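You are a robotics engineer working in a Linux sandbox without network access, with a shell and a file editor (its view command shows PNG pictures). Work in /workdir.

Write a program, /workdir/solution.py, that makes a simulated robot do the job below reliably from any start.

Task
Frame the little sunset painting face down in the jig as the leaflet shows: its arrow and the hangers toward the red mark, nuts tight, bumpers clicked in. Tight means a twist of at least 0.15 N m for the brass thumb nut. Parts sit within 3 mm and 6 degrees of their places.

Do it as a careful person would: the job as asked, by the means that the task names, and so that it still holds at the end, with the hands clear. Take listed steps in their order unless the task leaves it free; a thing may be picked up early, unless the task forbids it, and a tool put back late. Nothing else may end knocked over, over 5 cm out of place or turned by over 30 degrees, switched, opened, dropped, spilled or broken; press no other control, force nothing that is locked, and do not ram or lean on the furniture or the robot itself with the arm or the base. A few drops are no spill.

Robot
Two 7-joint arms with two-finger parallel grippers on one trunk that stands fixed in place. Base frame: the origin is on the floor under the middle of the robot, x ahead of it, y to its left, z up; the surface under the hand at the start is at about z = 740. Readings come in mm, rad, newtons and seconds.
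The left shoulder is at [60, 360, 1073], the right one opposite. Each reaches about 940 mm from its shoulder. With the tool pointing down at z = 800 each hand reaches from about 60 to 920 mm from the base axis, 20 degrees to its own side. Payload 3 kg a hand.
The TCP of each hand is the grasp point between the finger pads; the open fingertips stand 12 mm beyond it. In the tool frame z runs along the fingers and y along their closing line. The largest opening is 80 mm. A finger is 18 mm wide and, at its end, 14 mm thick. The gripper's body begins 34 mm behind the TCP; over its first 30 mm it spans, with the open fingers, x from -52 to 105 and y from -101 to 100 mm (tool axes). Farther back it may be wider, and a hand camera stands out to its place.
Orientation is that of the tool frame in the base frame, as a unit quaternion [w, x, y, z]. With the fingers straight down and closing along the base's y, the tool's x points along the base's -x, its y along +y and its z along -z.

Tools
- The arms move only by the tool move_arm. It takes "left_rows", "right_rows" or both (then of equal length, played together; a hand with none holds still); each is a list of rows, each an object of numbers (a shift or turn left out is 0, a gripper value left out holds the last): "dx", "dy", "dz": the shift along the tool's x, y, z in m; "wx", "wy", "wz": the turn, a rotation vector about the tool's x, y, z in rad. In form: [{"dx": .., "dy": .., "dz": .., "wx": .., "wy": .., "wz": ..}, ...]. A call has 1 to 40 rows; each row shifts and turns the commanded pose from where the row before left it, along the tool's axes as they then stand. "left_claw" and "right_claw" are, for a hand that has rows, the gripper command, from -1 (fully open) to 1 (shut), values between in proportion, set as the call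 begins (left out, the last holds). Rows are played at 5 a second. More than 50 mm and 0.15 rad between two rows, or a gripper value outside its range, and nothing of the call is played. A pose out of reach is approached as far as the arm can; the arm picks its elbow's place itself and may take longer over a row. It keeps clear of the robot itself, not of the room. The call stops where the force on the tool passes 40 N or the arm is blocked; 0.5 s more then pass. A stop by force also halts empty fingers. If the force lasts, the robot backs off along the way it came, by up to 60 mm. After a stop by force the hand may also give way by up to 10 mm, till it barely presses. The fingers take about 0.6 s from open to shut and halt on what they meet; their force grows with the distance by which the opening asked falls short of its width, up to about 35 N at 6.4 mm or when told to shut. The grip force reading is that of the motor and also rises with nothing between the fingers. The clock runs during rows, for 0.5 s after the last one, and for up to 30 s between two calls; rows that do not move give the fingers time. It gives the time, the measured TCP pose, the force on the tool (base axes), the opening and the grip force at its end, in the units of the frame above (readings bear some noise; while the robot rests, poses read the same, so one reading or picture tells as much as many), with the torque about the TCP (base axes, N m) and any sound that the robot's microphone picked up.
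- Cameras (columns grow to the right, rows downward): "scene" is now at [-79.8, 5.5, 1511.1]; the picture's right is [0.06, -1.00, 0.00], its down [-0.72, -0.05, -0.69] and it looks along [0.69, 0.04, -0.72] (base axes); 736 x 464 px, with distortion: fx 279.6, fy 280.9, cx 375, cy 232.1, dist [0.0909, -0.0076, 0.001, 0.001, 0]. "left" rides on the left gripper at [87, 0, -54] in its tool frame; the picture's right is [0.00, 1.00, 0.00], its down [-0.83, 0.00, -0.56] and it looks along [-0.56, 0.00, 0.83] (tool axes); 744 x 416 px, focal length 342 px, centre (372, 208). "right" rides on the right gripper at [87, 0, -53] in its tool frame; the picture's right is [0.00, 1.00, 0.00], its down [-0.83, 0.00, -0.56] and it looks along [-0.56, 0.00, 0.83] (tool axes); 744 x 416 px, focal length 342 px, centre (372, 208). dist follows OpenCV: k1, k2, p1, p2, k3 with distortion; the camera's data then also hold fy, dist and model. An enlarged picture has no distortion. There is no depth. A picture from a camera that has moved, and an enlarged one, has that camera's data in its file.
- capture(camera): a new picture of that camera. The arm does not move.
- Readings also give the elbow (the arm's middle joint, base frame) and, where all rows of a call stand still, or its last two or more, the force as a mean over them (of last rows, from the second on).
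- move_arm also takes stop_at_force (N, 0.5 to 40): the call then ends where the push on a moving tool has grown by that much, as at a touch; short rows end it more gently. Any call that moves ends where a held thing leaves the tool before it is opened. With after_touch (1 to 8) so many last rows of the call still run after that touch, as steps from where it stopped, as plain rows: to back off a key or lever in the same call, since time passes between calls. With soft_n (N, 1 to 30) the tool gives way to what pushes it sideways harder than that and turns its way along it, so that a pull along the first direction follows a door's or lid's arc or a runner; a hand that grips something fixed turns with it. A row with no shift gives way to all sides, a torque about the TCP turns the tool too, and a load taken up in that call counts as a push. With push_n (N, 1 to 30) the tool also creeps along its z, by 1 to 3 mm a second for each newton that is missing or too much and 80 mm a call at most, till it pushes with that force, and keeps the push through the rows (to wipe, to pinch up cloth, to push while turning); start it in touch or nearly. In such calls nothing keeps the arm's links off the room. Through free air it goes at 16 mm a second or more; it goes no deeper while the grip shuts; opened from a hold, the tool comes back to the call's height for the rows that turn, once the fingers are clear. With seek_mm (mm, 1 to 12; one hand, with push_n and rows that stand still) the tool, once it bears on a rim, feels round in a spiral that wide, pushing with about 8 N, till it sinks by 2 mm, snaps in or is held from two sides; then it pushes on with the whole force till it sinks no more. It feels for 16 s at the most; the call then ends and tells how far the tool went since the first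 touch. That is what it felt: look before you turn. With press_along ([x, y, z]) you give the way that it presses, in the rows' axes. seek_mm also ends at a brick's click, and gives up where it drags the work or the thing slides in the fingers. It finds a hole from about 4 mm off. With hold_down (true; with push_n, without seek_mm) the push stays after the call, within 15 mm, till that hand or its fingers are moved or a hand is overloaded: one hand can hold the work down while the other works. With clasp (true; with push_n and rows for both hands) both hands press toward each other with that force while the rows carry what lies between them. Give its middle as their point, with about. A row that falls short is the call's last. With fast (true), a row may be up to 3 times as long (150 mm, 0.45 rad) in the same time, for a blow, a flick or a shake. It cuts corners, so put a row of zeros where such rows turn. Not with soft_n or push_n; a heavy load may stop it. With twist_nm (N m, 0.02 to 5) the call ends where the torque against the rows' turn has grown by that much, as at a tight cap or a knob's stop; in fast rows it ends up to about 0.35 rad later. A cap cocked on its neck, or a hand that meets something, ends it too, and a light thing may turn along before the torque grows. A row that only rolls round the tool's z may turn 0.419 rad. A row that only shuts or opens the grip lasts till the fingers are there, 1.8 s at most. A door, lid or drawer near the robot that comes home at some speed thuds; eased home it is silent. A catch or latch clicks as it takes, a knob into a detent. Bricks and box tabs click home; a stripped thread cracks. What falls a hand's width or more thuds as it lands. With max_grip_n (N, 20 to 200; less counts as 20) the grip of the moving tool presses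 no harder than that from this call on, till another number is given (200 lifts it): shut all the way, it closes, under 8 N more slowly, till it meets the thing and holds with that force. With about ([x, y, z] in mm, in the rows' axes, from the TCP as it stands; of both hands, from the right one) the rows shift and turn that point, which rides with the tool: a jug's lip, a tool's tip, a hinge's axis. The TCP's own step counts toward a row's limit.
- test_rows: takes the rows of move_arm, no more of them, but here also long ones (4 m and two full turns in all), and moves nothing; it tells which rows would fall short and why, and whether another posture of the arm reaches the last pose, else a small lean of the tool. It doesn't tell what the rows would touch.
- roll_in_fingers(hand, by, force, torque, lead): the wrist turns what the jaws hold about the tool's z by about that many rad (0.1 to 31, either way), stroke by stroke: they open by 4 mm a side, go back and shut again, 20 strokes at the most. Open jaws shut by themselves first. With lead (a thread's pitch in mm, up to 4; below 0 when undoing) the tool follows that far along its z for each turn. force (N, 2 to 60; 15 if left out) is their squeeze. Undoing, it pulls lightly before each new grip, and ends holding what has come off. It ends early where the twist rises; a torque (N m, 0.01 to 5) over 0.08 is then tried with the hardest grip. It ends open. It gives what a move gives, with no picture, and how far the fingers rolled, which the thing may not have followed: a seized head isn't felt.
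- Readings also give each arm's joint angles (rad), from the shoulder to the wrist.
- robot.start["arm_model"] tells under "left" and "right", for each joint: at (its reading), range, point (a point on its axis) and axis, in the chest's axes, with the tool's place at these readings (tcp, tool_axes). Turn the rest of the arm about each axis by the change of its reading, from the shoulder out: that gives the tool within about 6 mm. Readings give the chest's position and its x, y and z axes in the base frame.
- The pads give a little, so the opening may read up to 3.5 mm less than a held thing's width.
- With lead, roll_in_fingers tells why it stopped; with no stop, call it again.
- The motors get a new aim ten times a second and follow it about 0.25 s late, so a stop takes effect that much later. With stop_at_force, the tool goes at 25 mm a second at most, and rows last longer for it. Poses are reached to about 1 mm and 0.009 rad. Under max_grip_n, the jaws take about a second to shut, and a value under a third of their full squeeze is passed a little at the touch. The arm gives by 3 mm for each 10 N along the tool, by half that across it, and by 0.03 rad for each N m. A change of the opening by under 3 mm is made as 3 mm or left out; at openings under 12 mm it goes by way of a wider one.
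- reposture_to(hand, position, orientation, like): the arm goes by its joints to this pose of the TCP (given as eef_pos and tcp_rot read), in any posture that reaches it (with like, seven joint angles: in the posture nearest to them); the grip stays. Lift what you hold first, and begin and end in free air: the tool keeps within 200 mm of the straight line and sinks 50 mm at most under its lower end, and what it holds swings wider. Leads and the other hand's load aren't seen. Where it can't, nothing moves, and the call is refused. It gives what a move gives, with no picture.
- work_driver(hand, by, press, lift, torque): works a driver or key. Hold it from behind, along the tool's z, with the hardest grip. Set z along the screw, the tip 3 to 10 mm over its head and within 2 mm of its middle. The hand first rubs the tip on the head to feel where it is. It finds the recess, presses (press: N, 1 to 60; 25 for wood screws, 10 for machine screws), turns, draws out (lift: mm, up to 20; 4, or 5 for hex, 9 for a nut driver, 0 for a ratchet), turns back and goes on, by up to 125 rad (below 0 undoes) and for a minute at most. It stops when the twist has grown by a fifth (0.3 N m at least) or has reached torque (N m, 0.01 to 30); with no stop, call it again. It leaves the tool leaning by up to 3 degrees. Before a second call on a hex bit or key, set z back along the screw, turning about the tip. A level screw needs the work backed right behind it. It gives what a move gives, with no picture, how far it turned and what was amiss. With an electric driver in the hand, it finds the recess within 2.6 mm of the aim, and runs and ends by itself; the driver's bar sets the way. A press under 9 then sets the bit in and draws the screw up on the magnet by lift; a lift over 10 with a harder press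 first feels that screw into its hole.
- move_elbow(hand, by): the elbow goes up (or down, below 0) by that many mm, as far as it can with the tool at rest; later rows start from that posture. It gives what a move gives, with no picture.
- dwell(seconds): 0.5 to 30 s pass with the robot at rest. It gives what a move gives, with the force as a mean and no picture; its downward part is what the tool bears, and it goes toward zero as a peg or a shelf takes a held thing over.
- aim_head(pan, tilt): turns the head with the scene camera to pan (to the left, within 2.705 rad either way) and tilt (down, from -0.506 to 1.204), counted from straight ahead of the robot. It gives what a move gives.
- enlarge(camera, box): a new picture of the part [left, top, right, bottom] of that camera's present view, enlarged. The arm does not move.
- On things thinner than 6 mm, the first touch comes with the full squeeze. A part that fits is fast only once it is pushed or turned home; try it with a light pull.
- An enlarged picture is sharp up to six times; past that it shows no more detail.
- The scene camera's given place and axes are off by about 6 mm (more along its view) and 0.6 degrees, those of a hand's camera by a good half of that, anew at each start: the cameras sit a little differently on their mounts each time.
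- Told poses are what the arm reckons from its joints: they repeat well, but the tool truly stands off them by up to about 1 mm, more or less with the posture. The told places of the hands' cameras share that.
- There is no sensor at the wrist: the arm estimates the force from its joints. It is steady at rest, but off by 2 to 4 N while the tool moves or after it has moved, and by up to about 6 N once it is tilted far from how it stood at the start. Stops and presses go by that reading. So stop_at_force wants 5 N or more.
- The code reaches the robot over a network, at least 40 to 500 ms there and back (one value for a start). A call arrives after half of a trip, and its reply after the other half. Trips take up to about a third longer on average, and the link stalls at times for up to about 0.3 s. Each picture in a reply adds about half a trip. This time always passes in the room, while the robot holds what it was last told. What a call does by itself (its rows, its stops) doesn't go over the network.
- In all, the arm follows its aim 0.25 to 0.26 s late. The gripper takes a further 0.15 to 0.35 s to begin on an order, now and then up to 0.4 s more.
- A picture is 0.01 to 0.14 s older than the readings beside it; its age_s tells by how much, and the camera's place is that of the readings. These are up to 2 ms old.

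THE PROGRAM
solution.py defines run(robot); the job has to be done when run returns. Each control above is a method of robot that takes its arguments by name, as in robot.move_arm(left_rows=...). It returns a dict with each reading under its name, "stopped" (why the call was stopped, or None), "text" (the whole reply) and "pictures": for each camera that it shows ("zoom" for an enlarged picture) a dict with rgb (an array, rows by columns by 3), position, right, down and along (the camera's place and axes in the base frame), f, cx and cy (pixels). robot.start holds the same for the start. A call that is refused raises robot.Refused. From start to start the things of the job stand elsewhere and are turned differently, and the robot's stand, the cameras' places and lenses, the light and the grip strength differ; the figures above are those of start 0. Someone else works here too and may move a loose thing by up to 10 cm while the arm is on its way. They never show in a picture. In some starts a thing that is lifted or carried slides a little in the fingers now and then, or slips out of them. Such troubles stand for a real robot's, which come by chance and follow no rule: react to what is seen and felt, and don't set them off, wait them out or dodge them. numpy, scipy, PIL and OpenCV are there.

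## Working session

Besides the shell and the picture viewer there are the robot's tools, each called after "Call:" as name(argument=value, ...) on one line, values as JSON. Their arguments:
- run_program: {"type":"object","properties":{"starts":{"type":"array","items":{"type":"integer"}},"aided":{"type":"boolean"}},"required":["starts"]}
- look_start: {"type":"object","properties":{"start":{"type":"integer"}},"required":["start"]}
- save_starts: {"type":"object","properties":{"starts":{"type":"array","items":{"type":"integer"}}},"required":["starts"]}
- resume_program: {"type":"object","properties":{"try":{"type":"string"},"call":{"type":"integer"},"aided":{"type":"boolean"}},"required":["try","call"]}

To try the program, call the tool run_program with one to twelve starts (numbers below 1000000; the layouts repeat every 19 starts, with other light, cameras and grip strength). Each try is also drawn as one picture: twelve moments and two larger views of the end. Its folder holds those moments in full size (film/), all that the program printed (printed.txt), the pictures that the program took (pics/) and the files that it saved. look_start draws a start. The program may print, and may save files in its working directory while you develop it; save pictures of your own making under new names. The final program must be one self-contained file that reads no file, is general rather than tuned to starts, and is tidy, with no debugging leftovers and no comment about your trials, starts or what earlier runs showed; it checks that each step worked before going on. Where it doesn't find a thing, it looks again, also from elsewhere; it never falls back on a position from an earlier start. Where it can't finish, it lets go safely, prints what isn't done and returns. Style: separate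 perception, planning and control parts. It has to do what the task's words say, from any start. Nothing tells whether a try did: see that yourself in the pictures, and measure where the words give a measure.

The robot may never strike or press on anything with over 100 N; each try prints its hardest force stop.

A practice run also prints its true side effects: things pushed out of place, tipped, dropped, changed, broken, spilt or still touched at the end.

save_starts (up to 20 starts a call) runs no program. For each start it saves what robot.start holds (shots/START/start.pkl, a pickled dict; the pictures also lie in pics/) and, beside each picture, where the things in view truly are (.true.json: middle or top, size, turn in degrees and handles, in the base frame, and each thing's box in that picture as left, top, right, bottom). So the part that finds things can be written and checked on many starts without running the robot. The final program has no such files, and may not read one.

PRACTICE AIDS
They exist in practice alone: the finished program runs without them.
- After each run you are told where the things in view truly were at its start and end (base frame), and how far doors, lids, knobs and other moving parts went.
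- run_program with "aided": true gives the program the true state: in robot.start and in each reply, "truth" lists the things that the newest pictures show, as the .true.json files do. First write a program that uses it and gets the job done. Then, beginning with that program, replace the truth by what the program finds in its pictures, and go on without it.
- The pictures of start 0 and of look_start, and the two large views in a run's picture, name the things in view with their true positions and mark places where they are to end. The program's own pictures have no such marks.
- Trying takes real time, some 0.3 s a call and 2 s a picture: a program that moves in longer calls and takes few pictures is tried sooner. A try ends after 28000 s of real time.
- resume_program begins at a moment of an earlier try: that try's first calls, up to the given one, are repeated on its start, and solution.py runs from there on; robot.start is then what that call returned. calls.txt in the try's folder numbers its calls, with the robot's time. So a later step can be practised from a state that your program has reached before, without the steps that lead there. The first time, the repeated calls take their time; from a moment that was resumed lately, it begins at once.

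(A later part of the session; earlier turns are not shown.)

Call:
resume_program(try="018_start2", call=241)

```text
start 2: the program ran to its end; ended at 640 s after 130 calls; force stops 0; side effects: none; picture: runs/023_start2/film.png
truly, at the start (base frame, mm): hanger frame bar middle [630.0, 457.0, 760.0], turned 2.0 degrees; drilled frame bar middle [703.0, 296.0, 760.0], turned -8.0 degrees; short frame bar middle [732.0, 371.0, 760.0], turned -1.0 degrees; short frame bar middle [732.0, 552.0, 760.0], turned -23.0 degrees; yellow bow-tie peg middle [836.0, 27.0, 746.0], turned 113.0 degrees; white canvas clip middle [830.0, -59.0, 743.0], turned -72.0 degrees; yellow bow-tie peg middle [535.0, -190.0, 754.0], turned 39.0 degrees; white canvas clip middle [499.0, 80.0, 743.0], turned -108.0 degrees; yellow bow-tie peg middle [673.0, -387.0, 746.0], turned 33.0 degrees; white canvas clip middle [512.0, 19.0, 743.0], turned 159.0 degrees; yellow bow-tie peg middle [615.0, -109.0, 754.0], turned 93.0 degrees; white canvas clip middle [571.0, -183.0, 751.0], turned 171.0 degrees; little sunset painting middle [791.0, -208.0, 780.0], turned -91.0 degrees; brass thumb nut middle [509.0, 158.0, 745.0], turned -74.0 degrees; brass thumb nut middle [833.0, 72.0, 745.0], turned 10.0 degrees; brass thumb nut middle [663.0, -308.0, 753.0], turned -166.0 degrees
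truly, at the end (base frame, mm): hanger frame bar middle [750.0, 105.0, 772.0], turned 90.0 degrees; drilled frame bar middle [600.0, 104.0, 772.0], turned -90.0 degrees; short frame bar middle [676.0, 205.0, 772.0], turned -180.0 degrees; short frame bar middle [676.0, 5.0, 772.0], turned 0.0 degrees; yellow bow-tie peg middle [600.0, 205.0, 766.0], turned 44.0 degrees; white canvas clip middle [675.0, 7.0, 773.0], turned 0.0 degrees; yellow bow-tie peg middle [751.0, 5.0, 766.0], turned 45.0 degrees; white canvas clip middle [748.0, 105.0, 773.0], turned 90.0 degrees; yellow bow-tie peg middle [600.0, 4.0, 766.0], turned 139.0 degrees; white canvas clip middle [612.0, 104.0, 785.0], turned -90.0 degrees; yellow bow-tie peg middle [751.0, 206.0, 766.0], turned 135.0 degrees; white canvas clip middle [675.0, 203.0, 773.0], turned -180.0 degrees; little sunset painting middle [676.0, 104.0, 765.0], turned 90.0 degrees; brass thumb nut middle [509.0, 158.0, 745.0], turned -74.0 degrees; brass thumb nut middle [833.0, 72.0, 745.0], turned 10.0 degrees; brass thumb nut middle [663.0, -308.0, 753.0], turned -166.0 degrees
  d057_load_painting s=0.73 [-0.62  0.    0.03  0.01  0.28 -0.18]
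[ 600.      0.   1020.66] [ -45.   [ 0.  -0.  18.5] [ -0.   0. 180.]
  d058_offer_painting s=0.76 [-0.88 -0.32 -0.27  0.76 -0.78  0.07]
None [  0.01  -0.25 -45.02  -0.1    0.06   0.12] [ 0.   2.  -1.6] [-0.9 -1.2 -3.1]
  d059_offer_painting s=0.76 [-0.35 -0.07 -0.27 -0.09  0.25  0.02]
None [ 0.68  0.21  0.61 -0.    0.3   0.14] [ 0.9  1.9 -1.3] [-0.7 -1.4 -2.9]
closed 19.5 [ 0.9  2.  -0.9] [-1.1 -1.4 -2.9]
  d061_load_painting s=0.80 [-0.56 -0.    0.02 -0.15  1.03  0.1 ]
  d062_load_painting s=0.79 [ 0.05  0.02  0.01  0.01 -0.07 -0.06]
  d063_sighted_hanger_bar s=0.87 [ 0.5  -0.03  0.    0.   -0.   -0.01]
  d064_sighted_short_bar s=0.80 [-0.72 -0.79 -0.    0.    0.    0.06]
  d065_sighted_drilled_bar s=0.00 [0. 0. 0. 0. 0. 0.]
  d066_sighted_short_bar s=0.78 [ 0.2  -0.83  0.    0.   -0.   -0.05]
settled [ 0.14 -0.31 19.39 -0.05  0.16  0.1 ]
part [-0.19  0.29 12.6  -0.05  0.28  0.1 ] [-0.1  0.3  2.4]
down [ 0.19 -0.07  0.6   0.18  0.28  0.1 ] [ 1.1 -0.4  1.3]
  d068_seated_painting s=0.74 [ 0.22  0.01  0.11 -0.01  0.19  0.13]
CHECKPOINT painting call 280 t=493.5 real=75
clip right 3 [829.83 -58.78 743.89] [  1.12   0.    13.4    0.   156.01   0.  ]
closed 12.9 14 [-0.12  0.    0.53]
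part [0.13 0.15 0.1 ] [ 0.13  0.05 14.92  0.15  0.03  0.1 ] 0.3
down [ 0.73 -0.15  1.12  0.15  0.03  0.1 ] -0.1
  d074_seated_clip s=0.91 [ 1.52  0.12 -0.07  0.04 -0.25  0.5 ]
clip left 1 [ 571.36 -183.9   751.81] [  6.     0.    12.     0.   180.01   0.  ]
closed 12.9 14 [0.28 0.   0.18]
part [ 0.05 -0.19  0.11] [-0.05  0.11 14.86 -0.16  0.17  0.11] 1.9
down [-0.07  0.63  1.97 -0.08  0.25  0.12] 1.6
  d080_seated_clip s=0.94 [ 0.56 -0.87  0.38 -0.02  0.4  -0.14]
clip left 2 [512.51  18.58 742.81] [  6.     0.    12.     0.   180.01   0.  ]
closed 12.9 14 [-0.53  0.   -0.32]
part [ 0.24 -0.06 -0.03] [ 1.27 -0.08 20.61 -0.   -0.07 -0.03] 15.5
down [ 3.88 -0.63  8.02 -0.12 -0.64  0.08] 27.6
  d086_seated_clip s=0.33 [-2.21 -0.86  2.89 -1.83 -0.45 -2.2 ]
clip left 0 [498.64  79.23 743.41] [   6.     -0.     12.   -180.01    0.      0.  ]
closed 12.9 14 [ 0.16 -0.    0.24]
part [-0.08 -0.04  0.06] [-0.27  0.17 15.77  0.04  0.04  0.06] 2.1
down [-0.37  0.07  1.47  0.04  0.04  0.06] 0.2
  d092_seated_clip s=0.89 [ 1.09  0.21  0.67 -2.39 -0.67  0.04]
CHECKPOINT clips call 371 t=640.1 real=222
```

```bash
cd /workdir; ls; wc -l src/*.py dev/*.py
```

```text
dev
pics
runs
shots
solution.py
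src
start0
survey.py
survey.txt
   102 src/a_geometry.py
   204 src/b_shapes.py
   183 src/c_parts.py
   293 src/d_fit.py
   269 src/e_detect.py
    74 src/f_kinematics.py
   182 src/g_plan.py
   139 src/h_arm.py
   116 src/i_moves.py
   183 src/j_skills.py
    51 src/k_painting.py
    24 dev/ba.py
    51 dev/base0.py
    31 dev/collect1.py
    23 dev/collect2.py
    45 dev/debug.py
    22 dev/lib.py
    33 dev/m_bar.py
    51 dev/m_fing.py
    25 dev/m_jig.py
    12 dev/m_jig2.py
    43 dev/m_nut.py
    24 dev/m_small.py
    66 dev/measure.py
    13 dev/mont.py
     7 dev/off.py
    34 dev/t_small.py
    17 dev/x1.py
    18 dev/x2.py
     6 dev/x3.py
    13 dev/x4.py
    17 dev/x5.py
    34 dev/x6.py
    44 dev/x7.py
    46 dev/x_survey.py
  2495 total
```

```bash
cd /workdir; cat src/a_geometry.py src/b_shapes.py src/c_parts.py
```

```text
import copy
import functools
import itertools
import math
from dataclasses import dataclass, field

import cv2
import numpy as np
from scipy import ndimage
from scipy.spatial import ConvexHull
from scipy.spatial.transform import Rotation

# =============================================================================
# Geometry. Lengths are in mm, angles in degrees, poses are 4 x 4 matrices.
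# =============================================================================

X, Y, Z = np.eye(3)


def unit(v):
    v = np.asarray(v, float)
    return v / np.maximum(np.linalg.norm(v, axis=-1, keepdims=True), 1e-12)


def shift(x=0.0, y=0.0, z=0.0):
    pose = np.eye(4)
    pose[:3, 3] = x, y, z
    return pose


def turn(axis, degrees):
    pose = np.eye(4)
    pose[:3, :3] = cv2.Rodrigues(unit(axis) * math.radians(degrees))[0]
    return pose


def from_axes(x, y, z, origin=(0, 0, 0)):
    pose = np.eye(4)
    pose[:3] = np.column_stack([x, y, z, origin])
    return pose


def nudge(step):
    """The pose made of a shift (mm) and a rotation vector (rad)."""
    pose = shift(*step[:3])
    pose[:3, :3] = cv2.Rodrigues(np.array(step[3:], float))[0]
    return pose


def step_of(pose):
    """The inverse of nudge."""
    return np.r_[pose[:3, 3], Rotation.from_matrix(pose[:3, :3]).as_rotvec()]


def inverse(pose):
    out = np.eye(4)
    out[:3, :3] = pose[:3, :3].T
    out[:3, 3] = -pose[:3, :3].T @ pose[:3, 3]
    return out


def carry(pose, points):
    return np.asarray(points, float) @ pose[:3, :3].T + pose[:3, 3]


def placed(pose, origin):
    """The pose with the same orientation at another origin."""
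    out = pose.copy()
    out[:3, 3] = origin
    return out


def raised(pose, height):
    return shift(z=height) @ pose


def angle_between(a, b):
    return math.degrees(math.acos(np.clip(unit(a) @ unit(b), -1, 1)))


def angle_apart(a, b):
    """The angle between the orientations of two poses."""
    return math.degrees(math.acos(np.clip((np.sum(a[:3, :3] * b[:3, :3]) - 1) / 2, -1, 1)))


def distance(a, b):
    return float(np.linalg.norm(a[:3, 3] - b[:3, 3]))


def heading(direction):
    return math.degrees(math.atan2(direction[1], direction[0]))


def swing(a, b):
    """The least turn that takes direction a to direction b."""
    axis = np.cross(a, b)
    if np.linalg.norm(axis) < 1e-9:
        axis = np.cross(a, X if abs(unit(a)[0]) < 0.9 else Y)
    return turn(axis, angle_between(a, b))


DOWN = turn(Y, 180)  # the tool pointing down, its camera toward the robot


# =============================================================================
# Shapes: convex solids for hiding and touching, and edges for matching pictures.
# =============================================================================

class Solid:
    """A convex solid, held as the planes that bound it."""

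    def __init__(self, corners):
        self.corners = np.asarray(corners, float)
        planes = ConvexHull(self.corners).equations
        self.planes = planes[np.unique(np.round(planes, 4), axis=0, return_index=True)[1]]
        self.middle = (self.corners.min(0) + self.corners.max(0)) / 2
        self.radius = np.linalg.norm(self.corners - self.middle, axis=1).max()

    def gap(self, points):
        """How far each point is outside at least; below zero it is inside."""
        return (self.planes[:, :3] @ points.T + self.planes[:, 3:]).max(0)

    def hides(self, points, eye):
        """Which points lie behind the solid as seen from eye."""
        rays = eye - points
        length2 = np.sum(rays * rays, axis=1)
        along = np.clip(np.sum((self.middle - points) * rays, axis=1) / length2, 0, 1)
        near = np.linalg.norm(points + along[:, None] * rays - self.middle, axis=1) < self.radius
        hidden = np.zeros(len(points), bool)
        if near.any():
            start = points[near] @ self.planes[:, :3].T + self.planes[:, 3] + 0.03
            rate = rays[near] @ self.planes[:, :3].T
            rate = np.where(np.abs(rate) < 1e-9, 1e-9, rate)
            cross = -start / rate
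            enter = np.where(rate < 0, cross, 0).max(1)
            leave = np.where(rate > 0, cross, 1).min(1)
            hidden[near] = np.minimum(leave, 1) > np.maximum(enter, 0)
        return hidden


def box_corners(x, y, z):
    return np.array(list(itertools.product(x, y, z)), float)


def rectangle(x, y):
    return np.array([(x[0], y[0]), (x[1], y[0]), (x[1], y[1]), (x[0], y[1])], float)


def circle(radius, x=0.0, y=0.0, sides=32):
    angles = np.arange(sides) * 2 * np.pi / sides
    fair = radius * (1 + (np.pi / sides) ** 2 / 3)
    return np.c_[x + fair * np.cos(angles), y + fair * np.sin(angles)]


def ring(outline, z):
    """An outline as points in space, counter-clockwise from above."""
    outline = np.asarray(outline, float)
    ahead = np.roll(outline, -1, axis=0)
    if np.sum(outline[:, 0] * ahead[:, 1] - outline[:, 1] * ahead[:, 0]) < 0:
        outline = outline[::-1]
    return np.c_[outline, np.full(len(outline), z)]


class Shape:
    """A rigid thing. Each edge knows its two faces, how round it is, and
    whether it shows only as an outline (on a curved wall)."""

    def __init__(self, spacing):
        self.spacing = spacing
        self.solids = []
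        self.edges = []

    def edge(self, a, b, face1, face2, rounding=0.0, smooth=False, weight=1.0):
        self.edges.append(np.r_[a, b, face1, face2, rounding, smooth, weight])

    def solid(self, corners, pose=np.eye(4)):
        self.solids.append(Solid(carry(pose, corners)))

    def loft(self, rings, pose=np.eye(4), rounding=0.0, smooth=False, pieces=None, rims=None):
        """A body through rings that lie above one another. rims weighs each ring's edges."""
        rings = [carry(pose, r) for r in rings]
        count, up = len(rings[0]), pose[:3, 2]
        walls = [unit(np.cross(np.roll(low, -1, axis=0) - low, high - low))
                 for low, high in zip(rings, rings[1:])]
        faces = [np.tile(-up, (count, 1))] + walls + [np.tile(up, (count, 1))]
        for k, points in enumerate(rings):
            weight = 1.0 if rims is None else rims[k]
            for i in range(count):
                if weight:
                    self.edge(points[i], points[(i + 1) % count], faces[k][i], faces[k + 1][i],
                              rounding, weight=weight)
                if k + 1 < len(rings):
                    self.edge(points[i], rings[k + 1][i], walls[k][i - 1], walls[k][i],
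                              0.0 if smooth else rounding, smooth)
        for piece in pieces or [range(count)]:
            self.solid(np.vstack([points[list(piece)] for points in rings]))

    def prism(self, outline, z, **options):
        self.loft([ring(outline, z[0]), ring(outline, z[1])], **options)

    def lathe(self, profile, x=0.0, y=0.0, sides=32, **options):
        self.loft([ring(circle(r, x, y, sides), z) for r, z in profile], smooth=True, **options)

    def mark(self, outline, z, face=Z, weight=1.0):
        """An outline that lies flat in a face: a print, or the rim of a hole."""
        points = ring(outline, z)
        for a, b in zip(points, np.roll(points, -1, axis=0)):
            self.edge(a, b, face, face, weight=weight)

    def finish(self):
        """Spreads sample points along the edges."""
        self.edges = edges = np.array(self.edges).reshape(-1, 15)
        lengths = np.linalg.norm(edges[:, 3:6] - edges[:, :3], axis=1)
        counts = np.maximum(1, np.round(lengths / self.spacing)).astype(int)
        self.owner = np.repeat(np.arange(len(edges)), counts)
        self.share = np.concatenate([(np.arange(n) + 0.5) / n for n in counts] or [[]])
        self.lay_samples(edges)
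        self.corners = np.vstack([s.corners for s in self.solids])
        self.low, self.high = self.corners.min(0), self.corners.max(0)
        self.middle = (self.low + self.high) / 2
        self.radius = np.linalg.norm(self.corners - self.middle, axis=1).max()
        points = np.vstack([self.corners, self.sharp_points])
        self.feelers = points[np.unique(np.round(points / 1.5), axis=0, return_index=True)[1]]
        return self

    def lay_samples(self, edges):
        rows = edges[self.owner]
        span = rows[:, 3:6] - rows[:, :3]
        self.tangents = unit(span)
        self.face1, self.face2 = rows[:, 6:9], rows[:, 9:12]
        self.bisectors = unit(self.face1 + self.face2)
        self.rounding, self.smooth = rows[:, 12], rows[:, 13] > 0
        self.sharp_points = rows[:, :3] + self.share[:, None] * span
        inset = self.rounding / np.sum(self.bisectors * self.face1, axis=1)
        self.cores = self.sharp_points - inset[:, None] * self.bisectors
        pitch = np.linalg.norm(span, axis=1) / np.bincount(self.owner)[self.owner]
        self.weights = rows[:, 14] * np.minimum(1.0, pitch / self.spacing)

    def hides(self, points, eye):
        hidden = np.zeros(len(points), bool)
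        for solid in self.solids:
            hidden |= solid.hides(points, eye)
        return hidden

    def edge_points(self, eye):
        """Where the samples seem to lie from eye, which of them face it, and which are outline."""
        sight = unit(eye - self.cores)
        front1 = np.sum(sight * self.face1, axis=1) > 0
        front2 = np.sum(sight * self.face2, axis=1) > 0
        outline = front1 != front2
        grazing = unit(np.cross(sight, self.tangents))
        grazing *= np.sign(np.sum(grazing * self.bisectors, axis=1))[:, None]
        points = self.cores + self.rounding[:, None] * np.where(outline[:, None], grazing, self.bisectors)
        return points, outline | (front1 & ~self.smooth), outline

    def visible(self, eye):
        """The samples that show from eye: their numbers, places and whether they are outline."""
        points, facing, outline = self.edge_points(eye)
        chosen = np.flatnonzero(facing)
        chosen = chosen[~self.hides(self.sharp_points[chosen], eye)]
        return chosen, points[chosen], outline[chosen]


@dataclass(eq=False)
class Body:
    """A shape at a pose."""
    shape: Shape
    pose: np.ndarray

    @property
    def middle(self):
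        return carry(self.pose, self.shape.middle)

    def hides(self, points, eye):
        local = inverse(self.pose)
        return self.shape.hides(carry(local, points), carry(local, eye))

    @property
    def corners(self):
        return carry(self.pose, self.shape.corners)

    @property
    def inner(self):
        """Points well inside the body."""
        return carry(self.pose, self.shape.middle + 0.7 * (self.shape.feelers - self.shape.middle))

    def overlaps(self, other):
        """Whether a good part of this body lies within the other."""
        inner = carry(inverse(other.pose), self.inner)
        return np.mean(np.any([solid.gap(inner) < 0 for solid in other.shape.solids], axis=0)) > 0.2

    def gap(self, points, beyond=30.0):
        """The least distance of points from the body, or beyond if they are all farther."""
        local, least = carry(inverse(self.pose), points), beyond
        local = local[np.all((local > self.shape.low - beyond) & (local < self.shape.high + beyond), axis=1)]
        if len(local):
            least = min(least, *(solid.gap(local).min() for solid in self.shape.solids))
        return least

    def clearance(self, other, beyond=30.0):
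        if np.linalg.norm(self.middle - other.middle) > self.shape.radius + other.shape.radius + beyond:
            return beyond
        return min(self.gap(carry(other.pose, other.shape.feelers), beyond),
                   other.gap(carry(self.pose, self.shape.feelers), beyond))


# =============================================================================
# The kit and the hand. A part's z points up once it is built in.
# =============================================================================

SIDEWAYS = from_axes(X, Z, -Y)  # lays an outline drawn in x and z out along y
JIG_THICKNESS = 12.0
FRAME_HALF = np.array([90.0, 115.5])
BAR_WIDTH, BAR_HEIGHT, LIP_HEIGHT = 26.0, 21.0, 4.6
STUD_INSET, STUD_TOP = 12.9, 41.0
POCKET_INSET = 21.5  # from the frame's corner along the mitre
HOLE_OFFSET = 62.0
PAINTING_HALF, PAINTING_THICKNESS, CROSSBAR = np.array([63.5, 89.0]), 16.0, 20.0
FINGER_TIP = 12.0


def jig_shape():
    """Origin in the middle of the felt, x toward the red mark."""
    shape = Shape(4)
    shape.prism(rectangle((-120.2, 120.2), (-145.3, 145.3)), (-JIG_THICKNESS, 0), rounding=1, rims=(0.1, 1))
    shape.mark(rectangle((-90.6, 90.6), (-116.2, 116.2)), 0)
    shape.mark([(100, -14.2), (117.2, 0), (100, 14.2)], 0, weight=3)
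    for sx, sy in itertools.product((-1, 1), repeat=2):
        for inner, sign, span, pose in ((91.0, sx, (-sy * 71.2, -sy * 133.9), SIDEWAYS),
                                        (116.55, sy, (sx * 50.6, sx * 91), from_axes(Y, Z, X))):
            profile = np.array([(0, 0), (17.5, 0), (17.5, 12.8), (3, 12.8), (0, 8)]) + (inner, 0)
            shape.prism(profile * (sign, 1), sorted(span), pose=pose)
        shape.mark(circle(3.8, sx * 100.5, sy * 126.1, 16), 13.3)
    return shape.finish()


def bar_shape(half, holes=False, hangers=False):
    """Origin in the middle of the outer lower edge, y toward the inside of the frame."""
    shape = Shape(2.5)
    corner, along, into = np.array([half, 0]), unit([-1, 1]), unit([-1, -1])
    pocket = corner + along * POCKET_INSET
    end = np.array([corner, pocket - 3.86 * along, pocket - 6.56 * along + 11.15 * into,
                    pocket + 6.56 * along + 11.15 * into, pocket + 3.86 * along, corner + (-BAR_WIDTH, BAR_WIDTH)])
    shape.prism(np.vstack([end, end[::-1] * (-1, 1)]), (LIP_HEIGHT, BAR_HEIGHT), rims=(0.3, 1))
    shape.prism([(half, 0), (half - 32, 32), (32 - half, 32), (-half, 0)], (0, LIP_HEIGHT),
                rounding=1, rims=(1, 0.3))
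    shape.lathe([(2.5, BAR_HEIGHT), (2.5, STUD_TOP - 2), (1.2, STUD_TOP)], 0, STUD_INSET, 12, rims=(1, 0, 0.5))
    for side in (-1, 1):
        if holes:
            shape.mark(circle(7.27, side * HOLE_OFFSET, STUD_INSET), BAR_HEIGHT)
        if hangers:
            shape.solid(box_corners((side * 52, side * 72), (3, 23), (BAR_HEIGHT, BAR_HEIGHT + 5)))
    return shape.finish()


def peg_shape():
    shape = Shape(1)
    shape.prism([(0, -3.15), (10.9, -6), (10.9, 6), (0, 3.15), (-10.9, 6), (-10.9, -6)], (-6.5, 6.5),
                rounding=0.6, pieces=((0, 1, 2, 3), (3, 4, 5, 0)))
    return shape.finish()


def clip_shape():
    """Origin under the hole, x toward the long end."""
    shape = Shape(1)
    shape.prism(rectangle((-16.7, 25.3), (-7, 7)), (0, 5.7), rounding=0.4)
    shape.prism([(-16.7, 0), (-16.7, -5.3), (-14.9, -5.3), (-13.6, -2), (-13.6, 0)], (-7, 7),
                pose=SIDEWAYS, rounding=0.3)
    shape.mark(circle(3, sides=16), 5.7, weight=2)
    shape.mark(circle(3, sides=16), 0, -Z, weight=2)
    return shape.finish()


def nut_shape():
    """Origin under the boss."""
    shape = Shape(1)
    shape.lathe([(10.3, 3.2), (10.9, 3.8), (10.9, 10.4), (10.3, 11)], rims=(1, 0.3, 0.3, 1))
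    shape.lathe([(4.75, 0), (5.35, 0.6), (5.35, 3.2)], sides=24, rims=(1, 0.3, 0.5))
    shape.mark(circle(2.86, sides=16), 11, weight=2)
    shape.mark(circle(3.46, sides=16), 0, -Z, weight=2)
    return shape.finish()


def bumper_shape():
    shape = Shape(1)
    shape.lathe([(6, -8.5), (7, -7.5), (7, 7.5), (6, 8.5)], sides=24, rims=(1, 0.3, 0.3, 1))
    return shape.finish()


def painting_shape():
    """Origin in the middle of the painted face, z toward its back, x along the arrow."""
    shape = Shape(4)
    (x, y), back, canvas = PAINTING_HALF, PAINTING_THICKNESS, 4.0
    shape.prism(rectangle((-x, x), (-y, y)), (0, back), rounding=0.8, rims=(1, 0.3))
    shape.solids.clear()
    shape.solid(box_corners((-x, x), (-y, y), (0, canvas)))
    shape.solid(box_corners((-44.5, 44.5), (-CROSSBAR / 2, CROSSBAR / 2), (0, back)))
    shape.mark(rectangle((1 - x, x - 1), (1 - y, y - 1)), back)
    shape.mark([(29.5, 0), (8, 7.2), (8, 2), (-28.5, 2), (-28.5, -2), (8, -2), (8, -7.2)], back, weight=2)
    for side in (-1, 1):
        shape.solid(box_corners((side * 44.5, side * x), (-y, y), (0, back)))
        shape.solid(box_corners((-x, x), (side * 70, side * y), (0, back)))
        shape.mark(rectangle((-44.5, 44.5), (side * CROSSBAR / 2, side * 70)), back)
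    return shape.finish()


def rack_shape():
    shape = Shape(3)
    shape.prism(rectangle((-60, 60), (-50, 50)), (0, 8), rounding=0.5)
    for side in (-1, 1):
        shape.prism(rectangle((-56, 56), (side * 36.3, side * 46.7)), (8, 32), rounding=0.5, rims=(0.5, 1))
    return shape.finish()


def board_shape():
    shape = Shape(4)
    shape.prism(rectangle((-75, 75), (-125, 125)), (0, 8), rounding=1, rims=(0.3, 1))
    shape.prism(rectangle((38, 60), (-70, 115)), (8, 16), rounding=0.5, rims=(0.5, 1))
    return shape.finish()


def leaflet_shape():
    """Origin in the middle of the foot, x up the sheet."""
    shape = Shape(6)
    shape.prism(rectangle((0, 306), (-214.5, 214.5)), (-8, 0), rims=(0, 1))
    for x in (7.5, 96.5, 185, 274):
        shape.edge((x, -205, 0), (x, 205, 0), Z, Z)
    for x, y in ((7.5, -205), (96.5, -102.5), (7.5, 0), (96.5, 102.5), (7.5, 205)):
        shape.edge((x, y, 0), (274, y, 0), Z, Z)
    shape.mark(rectangle((11, 80.5), (-144.5, -60.5)), 0, weight=3)
    return shape.finish()


@functools.lru_cache(maxsize=None)
def finger_shape(opening, margin=0.0):
    """Both fingers in the tool's frame, grown by a margin."""
    shape = Shape(1.5)
    half, tip = 8.4 + margin, 10.5 + margin
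    corner = [(half - 2.6 + 2.6 * math.cos(a), tip - 2.6 + 2.6 * math.sin(a)) for a in np.radians([0, 30, 60, 90])]
    pad = [(half, -6.5), *corner, *[(-x, z) for x, z in corner[::-1]], (-half, -6.5)]
    for side in (-1, 1):
        def span(inner, outer):
            return side * (opening / 2 + np.array([inner - margin, outer + margin]))
        shape.loft([ring(pad, y) for y in sorted(-span(-0.2, 14.5))], pose=SIDEWAYS, smooth=True)
        shape.solid(box_corners((-half + 3, half - 3), span(0, 14), (tip - 1, FINGER_TIP + margin)))
        shape.loft([ring(rectangle((-half - 3.1, half + 3.1), span(22.3, 30.2)), -33),
                    ring(rectangle((-half - 0.35, half + 0.35), span(7.85, 15.5)), -6.5)], rims=(0, 1))
    return shape.finish()


def palm_shape():
    """The gripper's body with camera and wrist, in the tool's frame."""
    shape = Shape(4)
    shape.loft([ring(rectangle((-27, 27), (-101, 101)), -98), ring(rectangle((-22, 22), (-101, 101)), -46),
                ring(rectangle((-15, 15), (-98, 98)), -33)])
    shape.prism(rectangle((-53, -20), (-22, 22)), (-82, -45))
    shape.prism([(20, -82), (85, -82), (105, -67), (85, -45), (67, -58), (20, -70)], (-19, 19), pose=SIDEWAYS)
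    shape.prism(circle(50, sides=8), (-240, -98))
    return shape.finish()


JIG, RACK, BOARD, LEAFLET, PALM = jig_shape(), rack_shape(), board_shape(), leaflet_shape(), palm_shape()
HANGER_BAR = bar_shape(FRAME_HALF[1], hangers=True)
DRILLED_BAR = bar_shape(FRAME_HALF[1], holes=True)
SHORT_BAR = bar_shape(FRAME_HALF[0])
PEG, CLIP, NUT, BUMPER, PAINTING = peg_shape(), clip_shape(), nut_shape(), bumper_shape(), painting_shape()
BARS = (HANGER_BAR, DRILLED_BAR, SHORT_BAR)
NAMES = {HANGER_BAR: "hanger bar", DRILLED_BAR: "drilled bar", SHORT_BAR: "short bar", PEG: "peg", CLIP: "clip",
         NUT: "nut", BUMPER: "bumper", PAINTING: "painting", RACK: "rack", BOARD: "board", JIG: "jig",
         LEAFLET: "leaflet"}
KIT = {HANGER_BAR: 1, DRILLED_BAR: 1, SHORT_BAR: 2, PEG: 4, PAINTING: 1, CLIP: 4, NUT: 4, BUMPER: 2}
CAMERA = from_axes(Y, unit([-0.8267, 0, -0.5627]), unit([-0.5627, 0, 0.8267]), (86.6, 0, -54))  # in the tool's frame

# The ways in which a small part can lie: how it is tipped, and the headings that tell it apart.
LIES = {
    PEG: [(tip, range(0, 180, 12)) for tip in (np.eye(4), turn(X, 90), turn(Y, 90))],
    CLIP: [(tip, range(0, 360, 8)) for tip in (turn(Y, 7), turn(X, 180), turn(X, 90), turn(X, -90))],
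    NUT: [(np.eye(4), [0]), (turn(X, 180), [0])] + [(turn(Y, a), range(0, 360, 30)) for a in (30, 55, 90)],
    BUMPER: [(np.eye(4), [0]), (turn(Y, 90), range(0, 180, 15))],
}


def set_down(shape, attitude, spot):
    """The body in an attitude with its middle over a spot and its lowest point on it."""
    corners = carry(placed(attitude, (0, 0, 0)), shape.corners)
    middle = attitude[:3, :3] @ shape.middle
    return Body(shape, placed(attitude, np.asarray(spot) - (middle[0], middle[1], corners[:, 2].min())))
```

```bash
cd /workdir; cat src/d_fit.py
```

```text
# =============================================================================
# Perception: pictures, and fitting shapes to the edges in them.
# =============================================================================

class View:
    """One picture without distortion, with the pose of its camera."""

    def __init__(self, picture, mount, opening):
        self.rgb = picture["rgb"].astype(np.float32)
        self.image = cv2.GaussianBlur(self.rgb, (0, 0), 0.7)
        self.size = np.array(self.rgb.shape[1::-1])
        self.focal = picture["f"]
        self.centre = np.array([picture["cx"], picture["cy"]]) - 0.5
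        left, _, right = np.linalg.svd(np.column_stack([picture["right"], picture["down"], picture["along"]]))
        self.told = from_axes(*(left @ right).T, picture["position"])
        self.mount = mount
        self.opening = opening  # of the fingers, which hide a part of the picture

    @property
    def pose(self):
        return self.told @ self.mount.correction

    @property
    def tool(self):
        return self.told @ self.mount.tool

    @property
    def screens(self):
        return [] if self.opening is None else [Body(finger_shape(round(self.opening), 1.0), self.tool)]

    @property
    def eye(self):
        return self.pose[:3, 3]

    def project(self, points):
        local = carry(inverse(self.pose), points)
        return self.focal * local[..., :2] / np.maximum(local[..., 2:], 1.0) + self.centre

    def rays(self, pixels):
        flat = (np.asarray(pixels, float) - self.centre) / self.focal
        return np.concatenate([flat, np.ones_like(flat[..., :1])], axis=-1) @ self.pose[:3, :3].T

    def onto(self, pixels, height):
        """Where pixels meet a level plane."""
        rays = self.rays(pixels)
        return self.eye + rays * ((height - self.eye[2]) / np.minimum(rays[..., 2:], -1e-3))

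    def scale(self, points):
        """Pixels per mm at points."""
        return self.focal / np.maximum((points - self.eye) @ self.pose[:3, 2], 1.0)

    def shows(self, points, margin=3, screens=()):
        """Which points are in the picture and not behind something."""
        pixels = self.project(points)
        shown = np.all((pixels > margin) & (pixels < self.size - 1 - margin), axis=1)
        shown &= (points - self.eye) @ self.pose[:3, 2] > 20
        for body in (*self.screens, *screens):
            if shown.any():
                shown[shown] = ~body.hides(points[shown], self.eye)
        return shown

    def white(self):
        """The colour of the bright grey things in the picture."""
        pixels = self.image[::4, ::4].reshape(-1, 3)
        grey = pixels[pixels.min(1) > 0.72 * pixels.max(1)]
        if len(grey) < 50:
            return np.full(3, 220.0)
        return np.median(grey[grey.min(1) >= np.percentile(grey.min(1), 80)], axis=0)

    @property
    def balanced(self):
        return self.image / self.white.astype(np.float32)

    def tints(self, points):
        """The colours at points, as shares of white."""
        return self.colours(self.project(points)) / self.white

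    def colours(self, pixels):
        pixels = np.asarray(pixels, np.float32)
        if pixels.size == 0:
            return np.zeros(pixels.shape[:-1] + (3,), np.float32)
        grid = pixels.reshape(len(pixels), -1, 2)
        found = cv2.remap(self.image, grid, None, cv2.INTER_LINEAR, borderMode=cv2.BORDER_REPLICATE)
        return found.reshape(pixels.shape[:-1] + (3,))


class Mount:
    """Where a camera and the tool that carries it truly are, seen from the camera's told pose."""

    def __init__(self):
        self.correction = np.eye(4)
        self.tool = inverse(CAMERA)


class Trace:
    """The edges of a body as one view should show them."""

    def __init__(self, view, body, screens=()):
        self.view, self.body = view, body
        chosen, local, outline = body.shape.visible(carry(inverse(body.pose), view.eye))
        shown = view.shows(carry(body.pose, local), screens=screens)
        self.chosen, self.local, self.outline = chosen[shown], local[shown], outline[shown]
        self.points = carry(body.pose, self.local)
        self.pixels = view.project(self.points)
        ahead = view.project(self.points + 0.1 * body.shape.tangents[self.chosen] @ body.pose[:3, :3].T)
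        self.scale = view.scale(self.points)
        seen_length = np.linalg.norm(ahead - self.pixels, axis=1) / (0.1 * self.scale)
        self.along = unit(ahead - self.pixels)
        self.across = self.along[:, ::-1] * (-1, 1)
        self.weights = body.shape.weights[self.chosen] * np.minimum(1.0, seen_length)

    def search(self, reach_mm):
        """For each sample, the offset in pixels of the likeliest edge, and its contrast."""
        if not len(self.pixels):
            return np.zeros(0), np.zeros(0)
        reach = np.clip(reach_mm * self.scale, 1.5, 45)
        steps = np.arange(-math.ceil(reach.max()) - 2, math.ceil(reach.max()) + 3)
        lines = self.pixels[:, None] + steps[None, :, None] * self.across[:, None]
        width = np.clip(0.4 * self.body.shape.spacing * self.scale, 1.0, 5.0)[:, None] * self.along
        profile = sum(self.view.colours(lines + k * width[:, None]) for k in (-1, -0.5, 0, 0.5, 1)) / 5
        slope = np.linalg.norm(profile[:, 2:] - profile[:, :-2], axis=2)
        contrast = slope / (profile[:, 1:-1].mean(2) + 25)
        before, here, after = slope[:, :-2], slope[:, 1:-1], slope[:, 2:]
        offsets = steps[2:-2] + 0.5 * (before - after) / np.minimum(before - 2 * here + after, -1e-6)
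        peaks = (here >= before) & (here > after) & (np.abs(offsets) <= reach[:, None])
        merit = np.where(peaks, np.sqrt(contrast[:, 1:-1]), 0)
        merit *= np.exp(-0.5 * np.minimum((offsets / reach[:, None]) ** 2, 4) * 1.5)
        best = (np.arange(len(merit)), merit.argmax(1))
        found = merit[best] > 0
        return np.where(found, offsets[best], 0), np.where(found, contrast[:, 1:-1][best], 0)

    def pull(self):
        """How each sample's pixel moves across its edge when its point moves in the base frame."""
        pose = self.view.pose
        flat = (self.pixels - self.view.centre) / self.view.focal
        local = np.c_[self.across, -np.sum(self.across * flat, axis=1)] * self.scale[:, None]
        return local @ pose[:3, :3].T

    def body_slopes(self):
        pull = self.pull() @ self.body.pose[:3, :3]
        return np.c_[pull, np.cross(self.local, pull)]

    def camera_slopes(self):
        pose = self.view.pose
        pull = self.pull() @ pose[:3, :3]
        return -np.c_[pull, np.cross(carry(inverse(pose), self.points), pull)]

    def trust(self, offsets, contrast, reach_mm):
        """The weight of each found edge in a fit, in 1 / pixels squared."""
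        spread = np.maximum(0.45 * reach_mm * self.scale, 0.6)
        firm = np.clip((contrast - 0.02) / 0.12, 0, 1)
        return self.weights * firm / (1 + (offsets / spread) ** 2) / (0.5 + (0.15 * self.scale) ** 2)

    def agreement(self):
        """The length of the edges that show where they should, and of those that should show,
        each spread over the directions across them."""
        offsets, contrast = self.search(0.9)
        near = np.exp(-0.5 * (offsets / np.hypot(0.3 * self.scale, 0.5)) ** 2)
        lengths = self.weights * self.body.shape.spacing * np.where(self.outline, 1.0, 0.6)
        across = unit(self.pull()[:, :2])
        shown = lengths * near * np.clip((contrast - 0.025) / 0.06, 0, 1)
        return [(across.T * weights) @ across for weights in (shown, lengths)]


@dataclass
class Prior:
    """What is known of a pose beforehand: its spread along and about some axes, in mm and degrees."""
    pose: np.ndarray
    along: tuple = (30, 30, 30)
    about: tuple = (30, 30, 30)
    axes: np.ndarray = field(default_factory=lambda: np.eye(3))

    def terms(self, body):
        """The normal equations that pull a step of the body toward the prior."""
        rotation, middle = body.pose[:3, :3], body.shape.middle
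        error = np.r_[body.middle - carry(self.pose, middle),
                      Rotation.from_matrix(rotation @ self.pose[:3, :3].T).as_rotvec()]
        slopes = np.kron(np.eye(2), rotation)
        slopes[:3, 3:] = rotation @ np.cross(np.eye(3), middle).T
        whiten = np.kron(np.eye(2), self.axes.T) / np.r_[self.along, np.radians(self.about)][:, None]
        slopes = whiten @ slopes
        return slopes.T @ slopes, -slopes.T @ whiten @ error


def lying(pose, height=0.3):
    """The prior of a thing that lies on a level surface."""
    return Prior(pose, (50, 50, height), (0.02, 0.02, 60))


@dataclass
class Match:
    """A body fitted to views. support is the share of its edges that show, evidence their length in mm."""
    body: Body
    support: float
    evidence: float
    balance: float
    supports: np.ndarray
    slacks: np.ndarray

    @property
    def merit(self):
        return self.evidence * self.support ** 2


def fit(body, views, reaches, prior=None, screens=(), play=0.3, mounts=(), slacks=None):
    """Moves a copy of body, and the given mounts, till its edges lie on those in the views.
    Each view has a slack of about play mm, as the arm is not quite where it tells."""
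    body, prior = Body(body.shape, body.pose), prior or Prior(body.pose)
    first = 6 + 6 * len(mounts)
    slacks = np.zeros((len(views), 3)) if slacks is None else np.array(slacks)

    def traces():
        return [Trace(view, Body(body.shape, shift(*slack) @ body.pose), screens) for view, slack in zip(views, slacks)]

    for reach in reaches:
        normal = np.diag(np.r_[np.zeros(6), np.tile([1 / 25] * 3 + [1e4] * 3, len(mounts)),
                               np.full(slacks.size, 1 / play ** 2)])
        right = -np.diag(normal) * np.concatenate(
            [np.zeros(6), *(step_of(mount.correction) for mount in mounts), slacks.ravel()])
        normal[:6, :6], right[:6] = prior.terms(body)
        for k, trace in enumerate(traces()):
            offsets, contrast = trace.search(reach)
            slopes = np.zeros((len(offsets), len(right)))
            slopes[:, :6] = trace.body_slopes()
            slopes[:, first + 3 * k:first + 3 * k + 3] = trace.pull()
            if trace.view.mount in mounts:
                slopes[:, 6 + 6 * mounts.index(trace.view.mount):][:, :6] = trace.camera_slopes()
            weighted = slopes.T * trace.trust(offsets, contrast, reach)
            normal += weighted @ slopes
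            right += weighted @ offsets
        step = np.linalg.solve(normal, right)
        body.pose = body.pose @ nudge(step[:6])
        for k, mount in enumerate(mounts):
            mount.correction = mount.correction @ nudge(step[6 + 6 * k:12 + 6 * k])
        slacks += step[first:].reshape(-1, 3)
    tallies = np.array([trace.agreement() for trace in traces()]) + 1e-6 * np.eye(2) * [[[[0]], [[1]]]]
    shown, expected = np.trace(tallies, axis1=2, axis2=3).T
    shares = np.linalg.eigvals(np.linalg.solve(*tallies.sum(0)[::-1])).real
    return Match(body, shown.sum() / expected.sum(), shown.sum(), shares.min() / max(shares.max(), 1e-6),
                 shown / expected, slacks)


class EdgeField:
    """How strongly a square of a view shows an edge in each of eight directions."""

    def __init__(self, view, point, radius, density):
        scale = view.scale(point)
        self.zoom = min(1.0, density / scale)
        self.half = math.ceil(radius * scale * self.zoom) + 2
        self.centre = view.project(point)
        size = 2 * self.half + 1
        source = cv2.GaussianBlur(view.rgb, (0, 0), 0.7 / self.zoom) if self.zoom < 0.9 else view.image
        warp = np.c_[np.eye(2) * self.zoom, self.half - self.zoom * self.centre]
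        patch = cv2.warpAffine(source, warp, (size, size), borderMode=cv2.BORDER_REPLICATE)
        dx, dy = (cv2.Sobel(patch, cv2.CV_32F, *order, scale=0.25) for order in ((1, 0), (0, 1)))
        xx, xy, yy = (np.sum(a * b, axis=2) for a, b in ((dx, dx), (dx, dy), (dy, dy)))
        slopes = np.array([np.sqrt(np.maximum(c * c * xx + 2 * c * s * xy + s * s * yy, 0))
                           for c, s in circle(1, sides=16)[:8].tolist()]) / (patch.mean(2) + 25)
        strength = np.clip((slopes - 1.5 * np.roll(slopes, 4, axis=0) - 0.01) / 0.12, 0, 1) ** 0.7
        self.strength = np.array([cv2.GaussianBlur(layer, (0, 0), 0.6) for layer in strength]).ravel()
        self.size = size

    def scores(self, trace, shifts):
        """The mean strength under a trace for each shift of it, in pixels of this field."""
        keep = slice(None, None, 1 + len(trace.pixels) // 160)
        x, y = np.round((trace.pixels[keep] - self.centre) * self.zoom + self.half).astype(int).T
        layer = np.round(np.arctan2(*trace.across[keep].T[::-1]) * 8 / np.pi).astype(int) % 8
        places = ((layer * self.size + y) * self.size + x)[:, None] + shifts @ (1, self.size)
        weights = trace.weights[keep] * np.where(trace.outline[keep], 1.0, 0.6)
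        return weights @ self.strength.take(places, mode="clip") / (weights.sum() + 3)


def hunt(view, bodies, reach, screens=(), density=2.0):
    """Slides each body level, by up to reach mm, to where its edges show best.
    Returns pairs of score and body, the best first."""
    point = np.mean([body.middle for body in bodies], axis=0)
    radius = max(1.15 * body.shape.radius + np.linalg.norm(body.middle - point) for body in bodies)
    edges = EdgeField(view, point, radius + reach, density)
    span = math.ceil(reach * view.scale(point) * edges.zoom)
    shifts = np.argwhere(np.hypot(*np.mgrid[-span:span + 1, -span:span + 1]) <= span) - span
    found = []
    for body in bodies:
        trace = Trace(view, body, screens)
        scores = edges.scores(trace, shifts)
        middle = body.middle
        offset = view.onto(view.project(middle) + shifts[scores.argmax()] / edges.zoom, middle[2]) - middle
        found.append((scores.max(), Body(body.shape, shift(*offset) @ body.pose)))
    return sorted(found, key=lambda pair: -pair[0])
```

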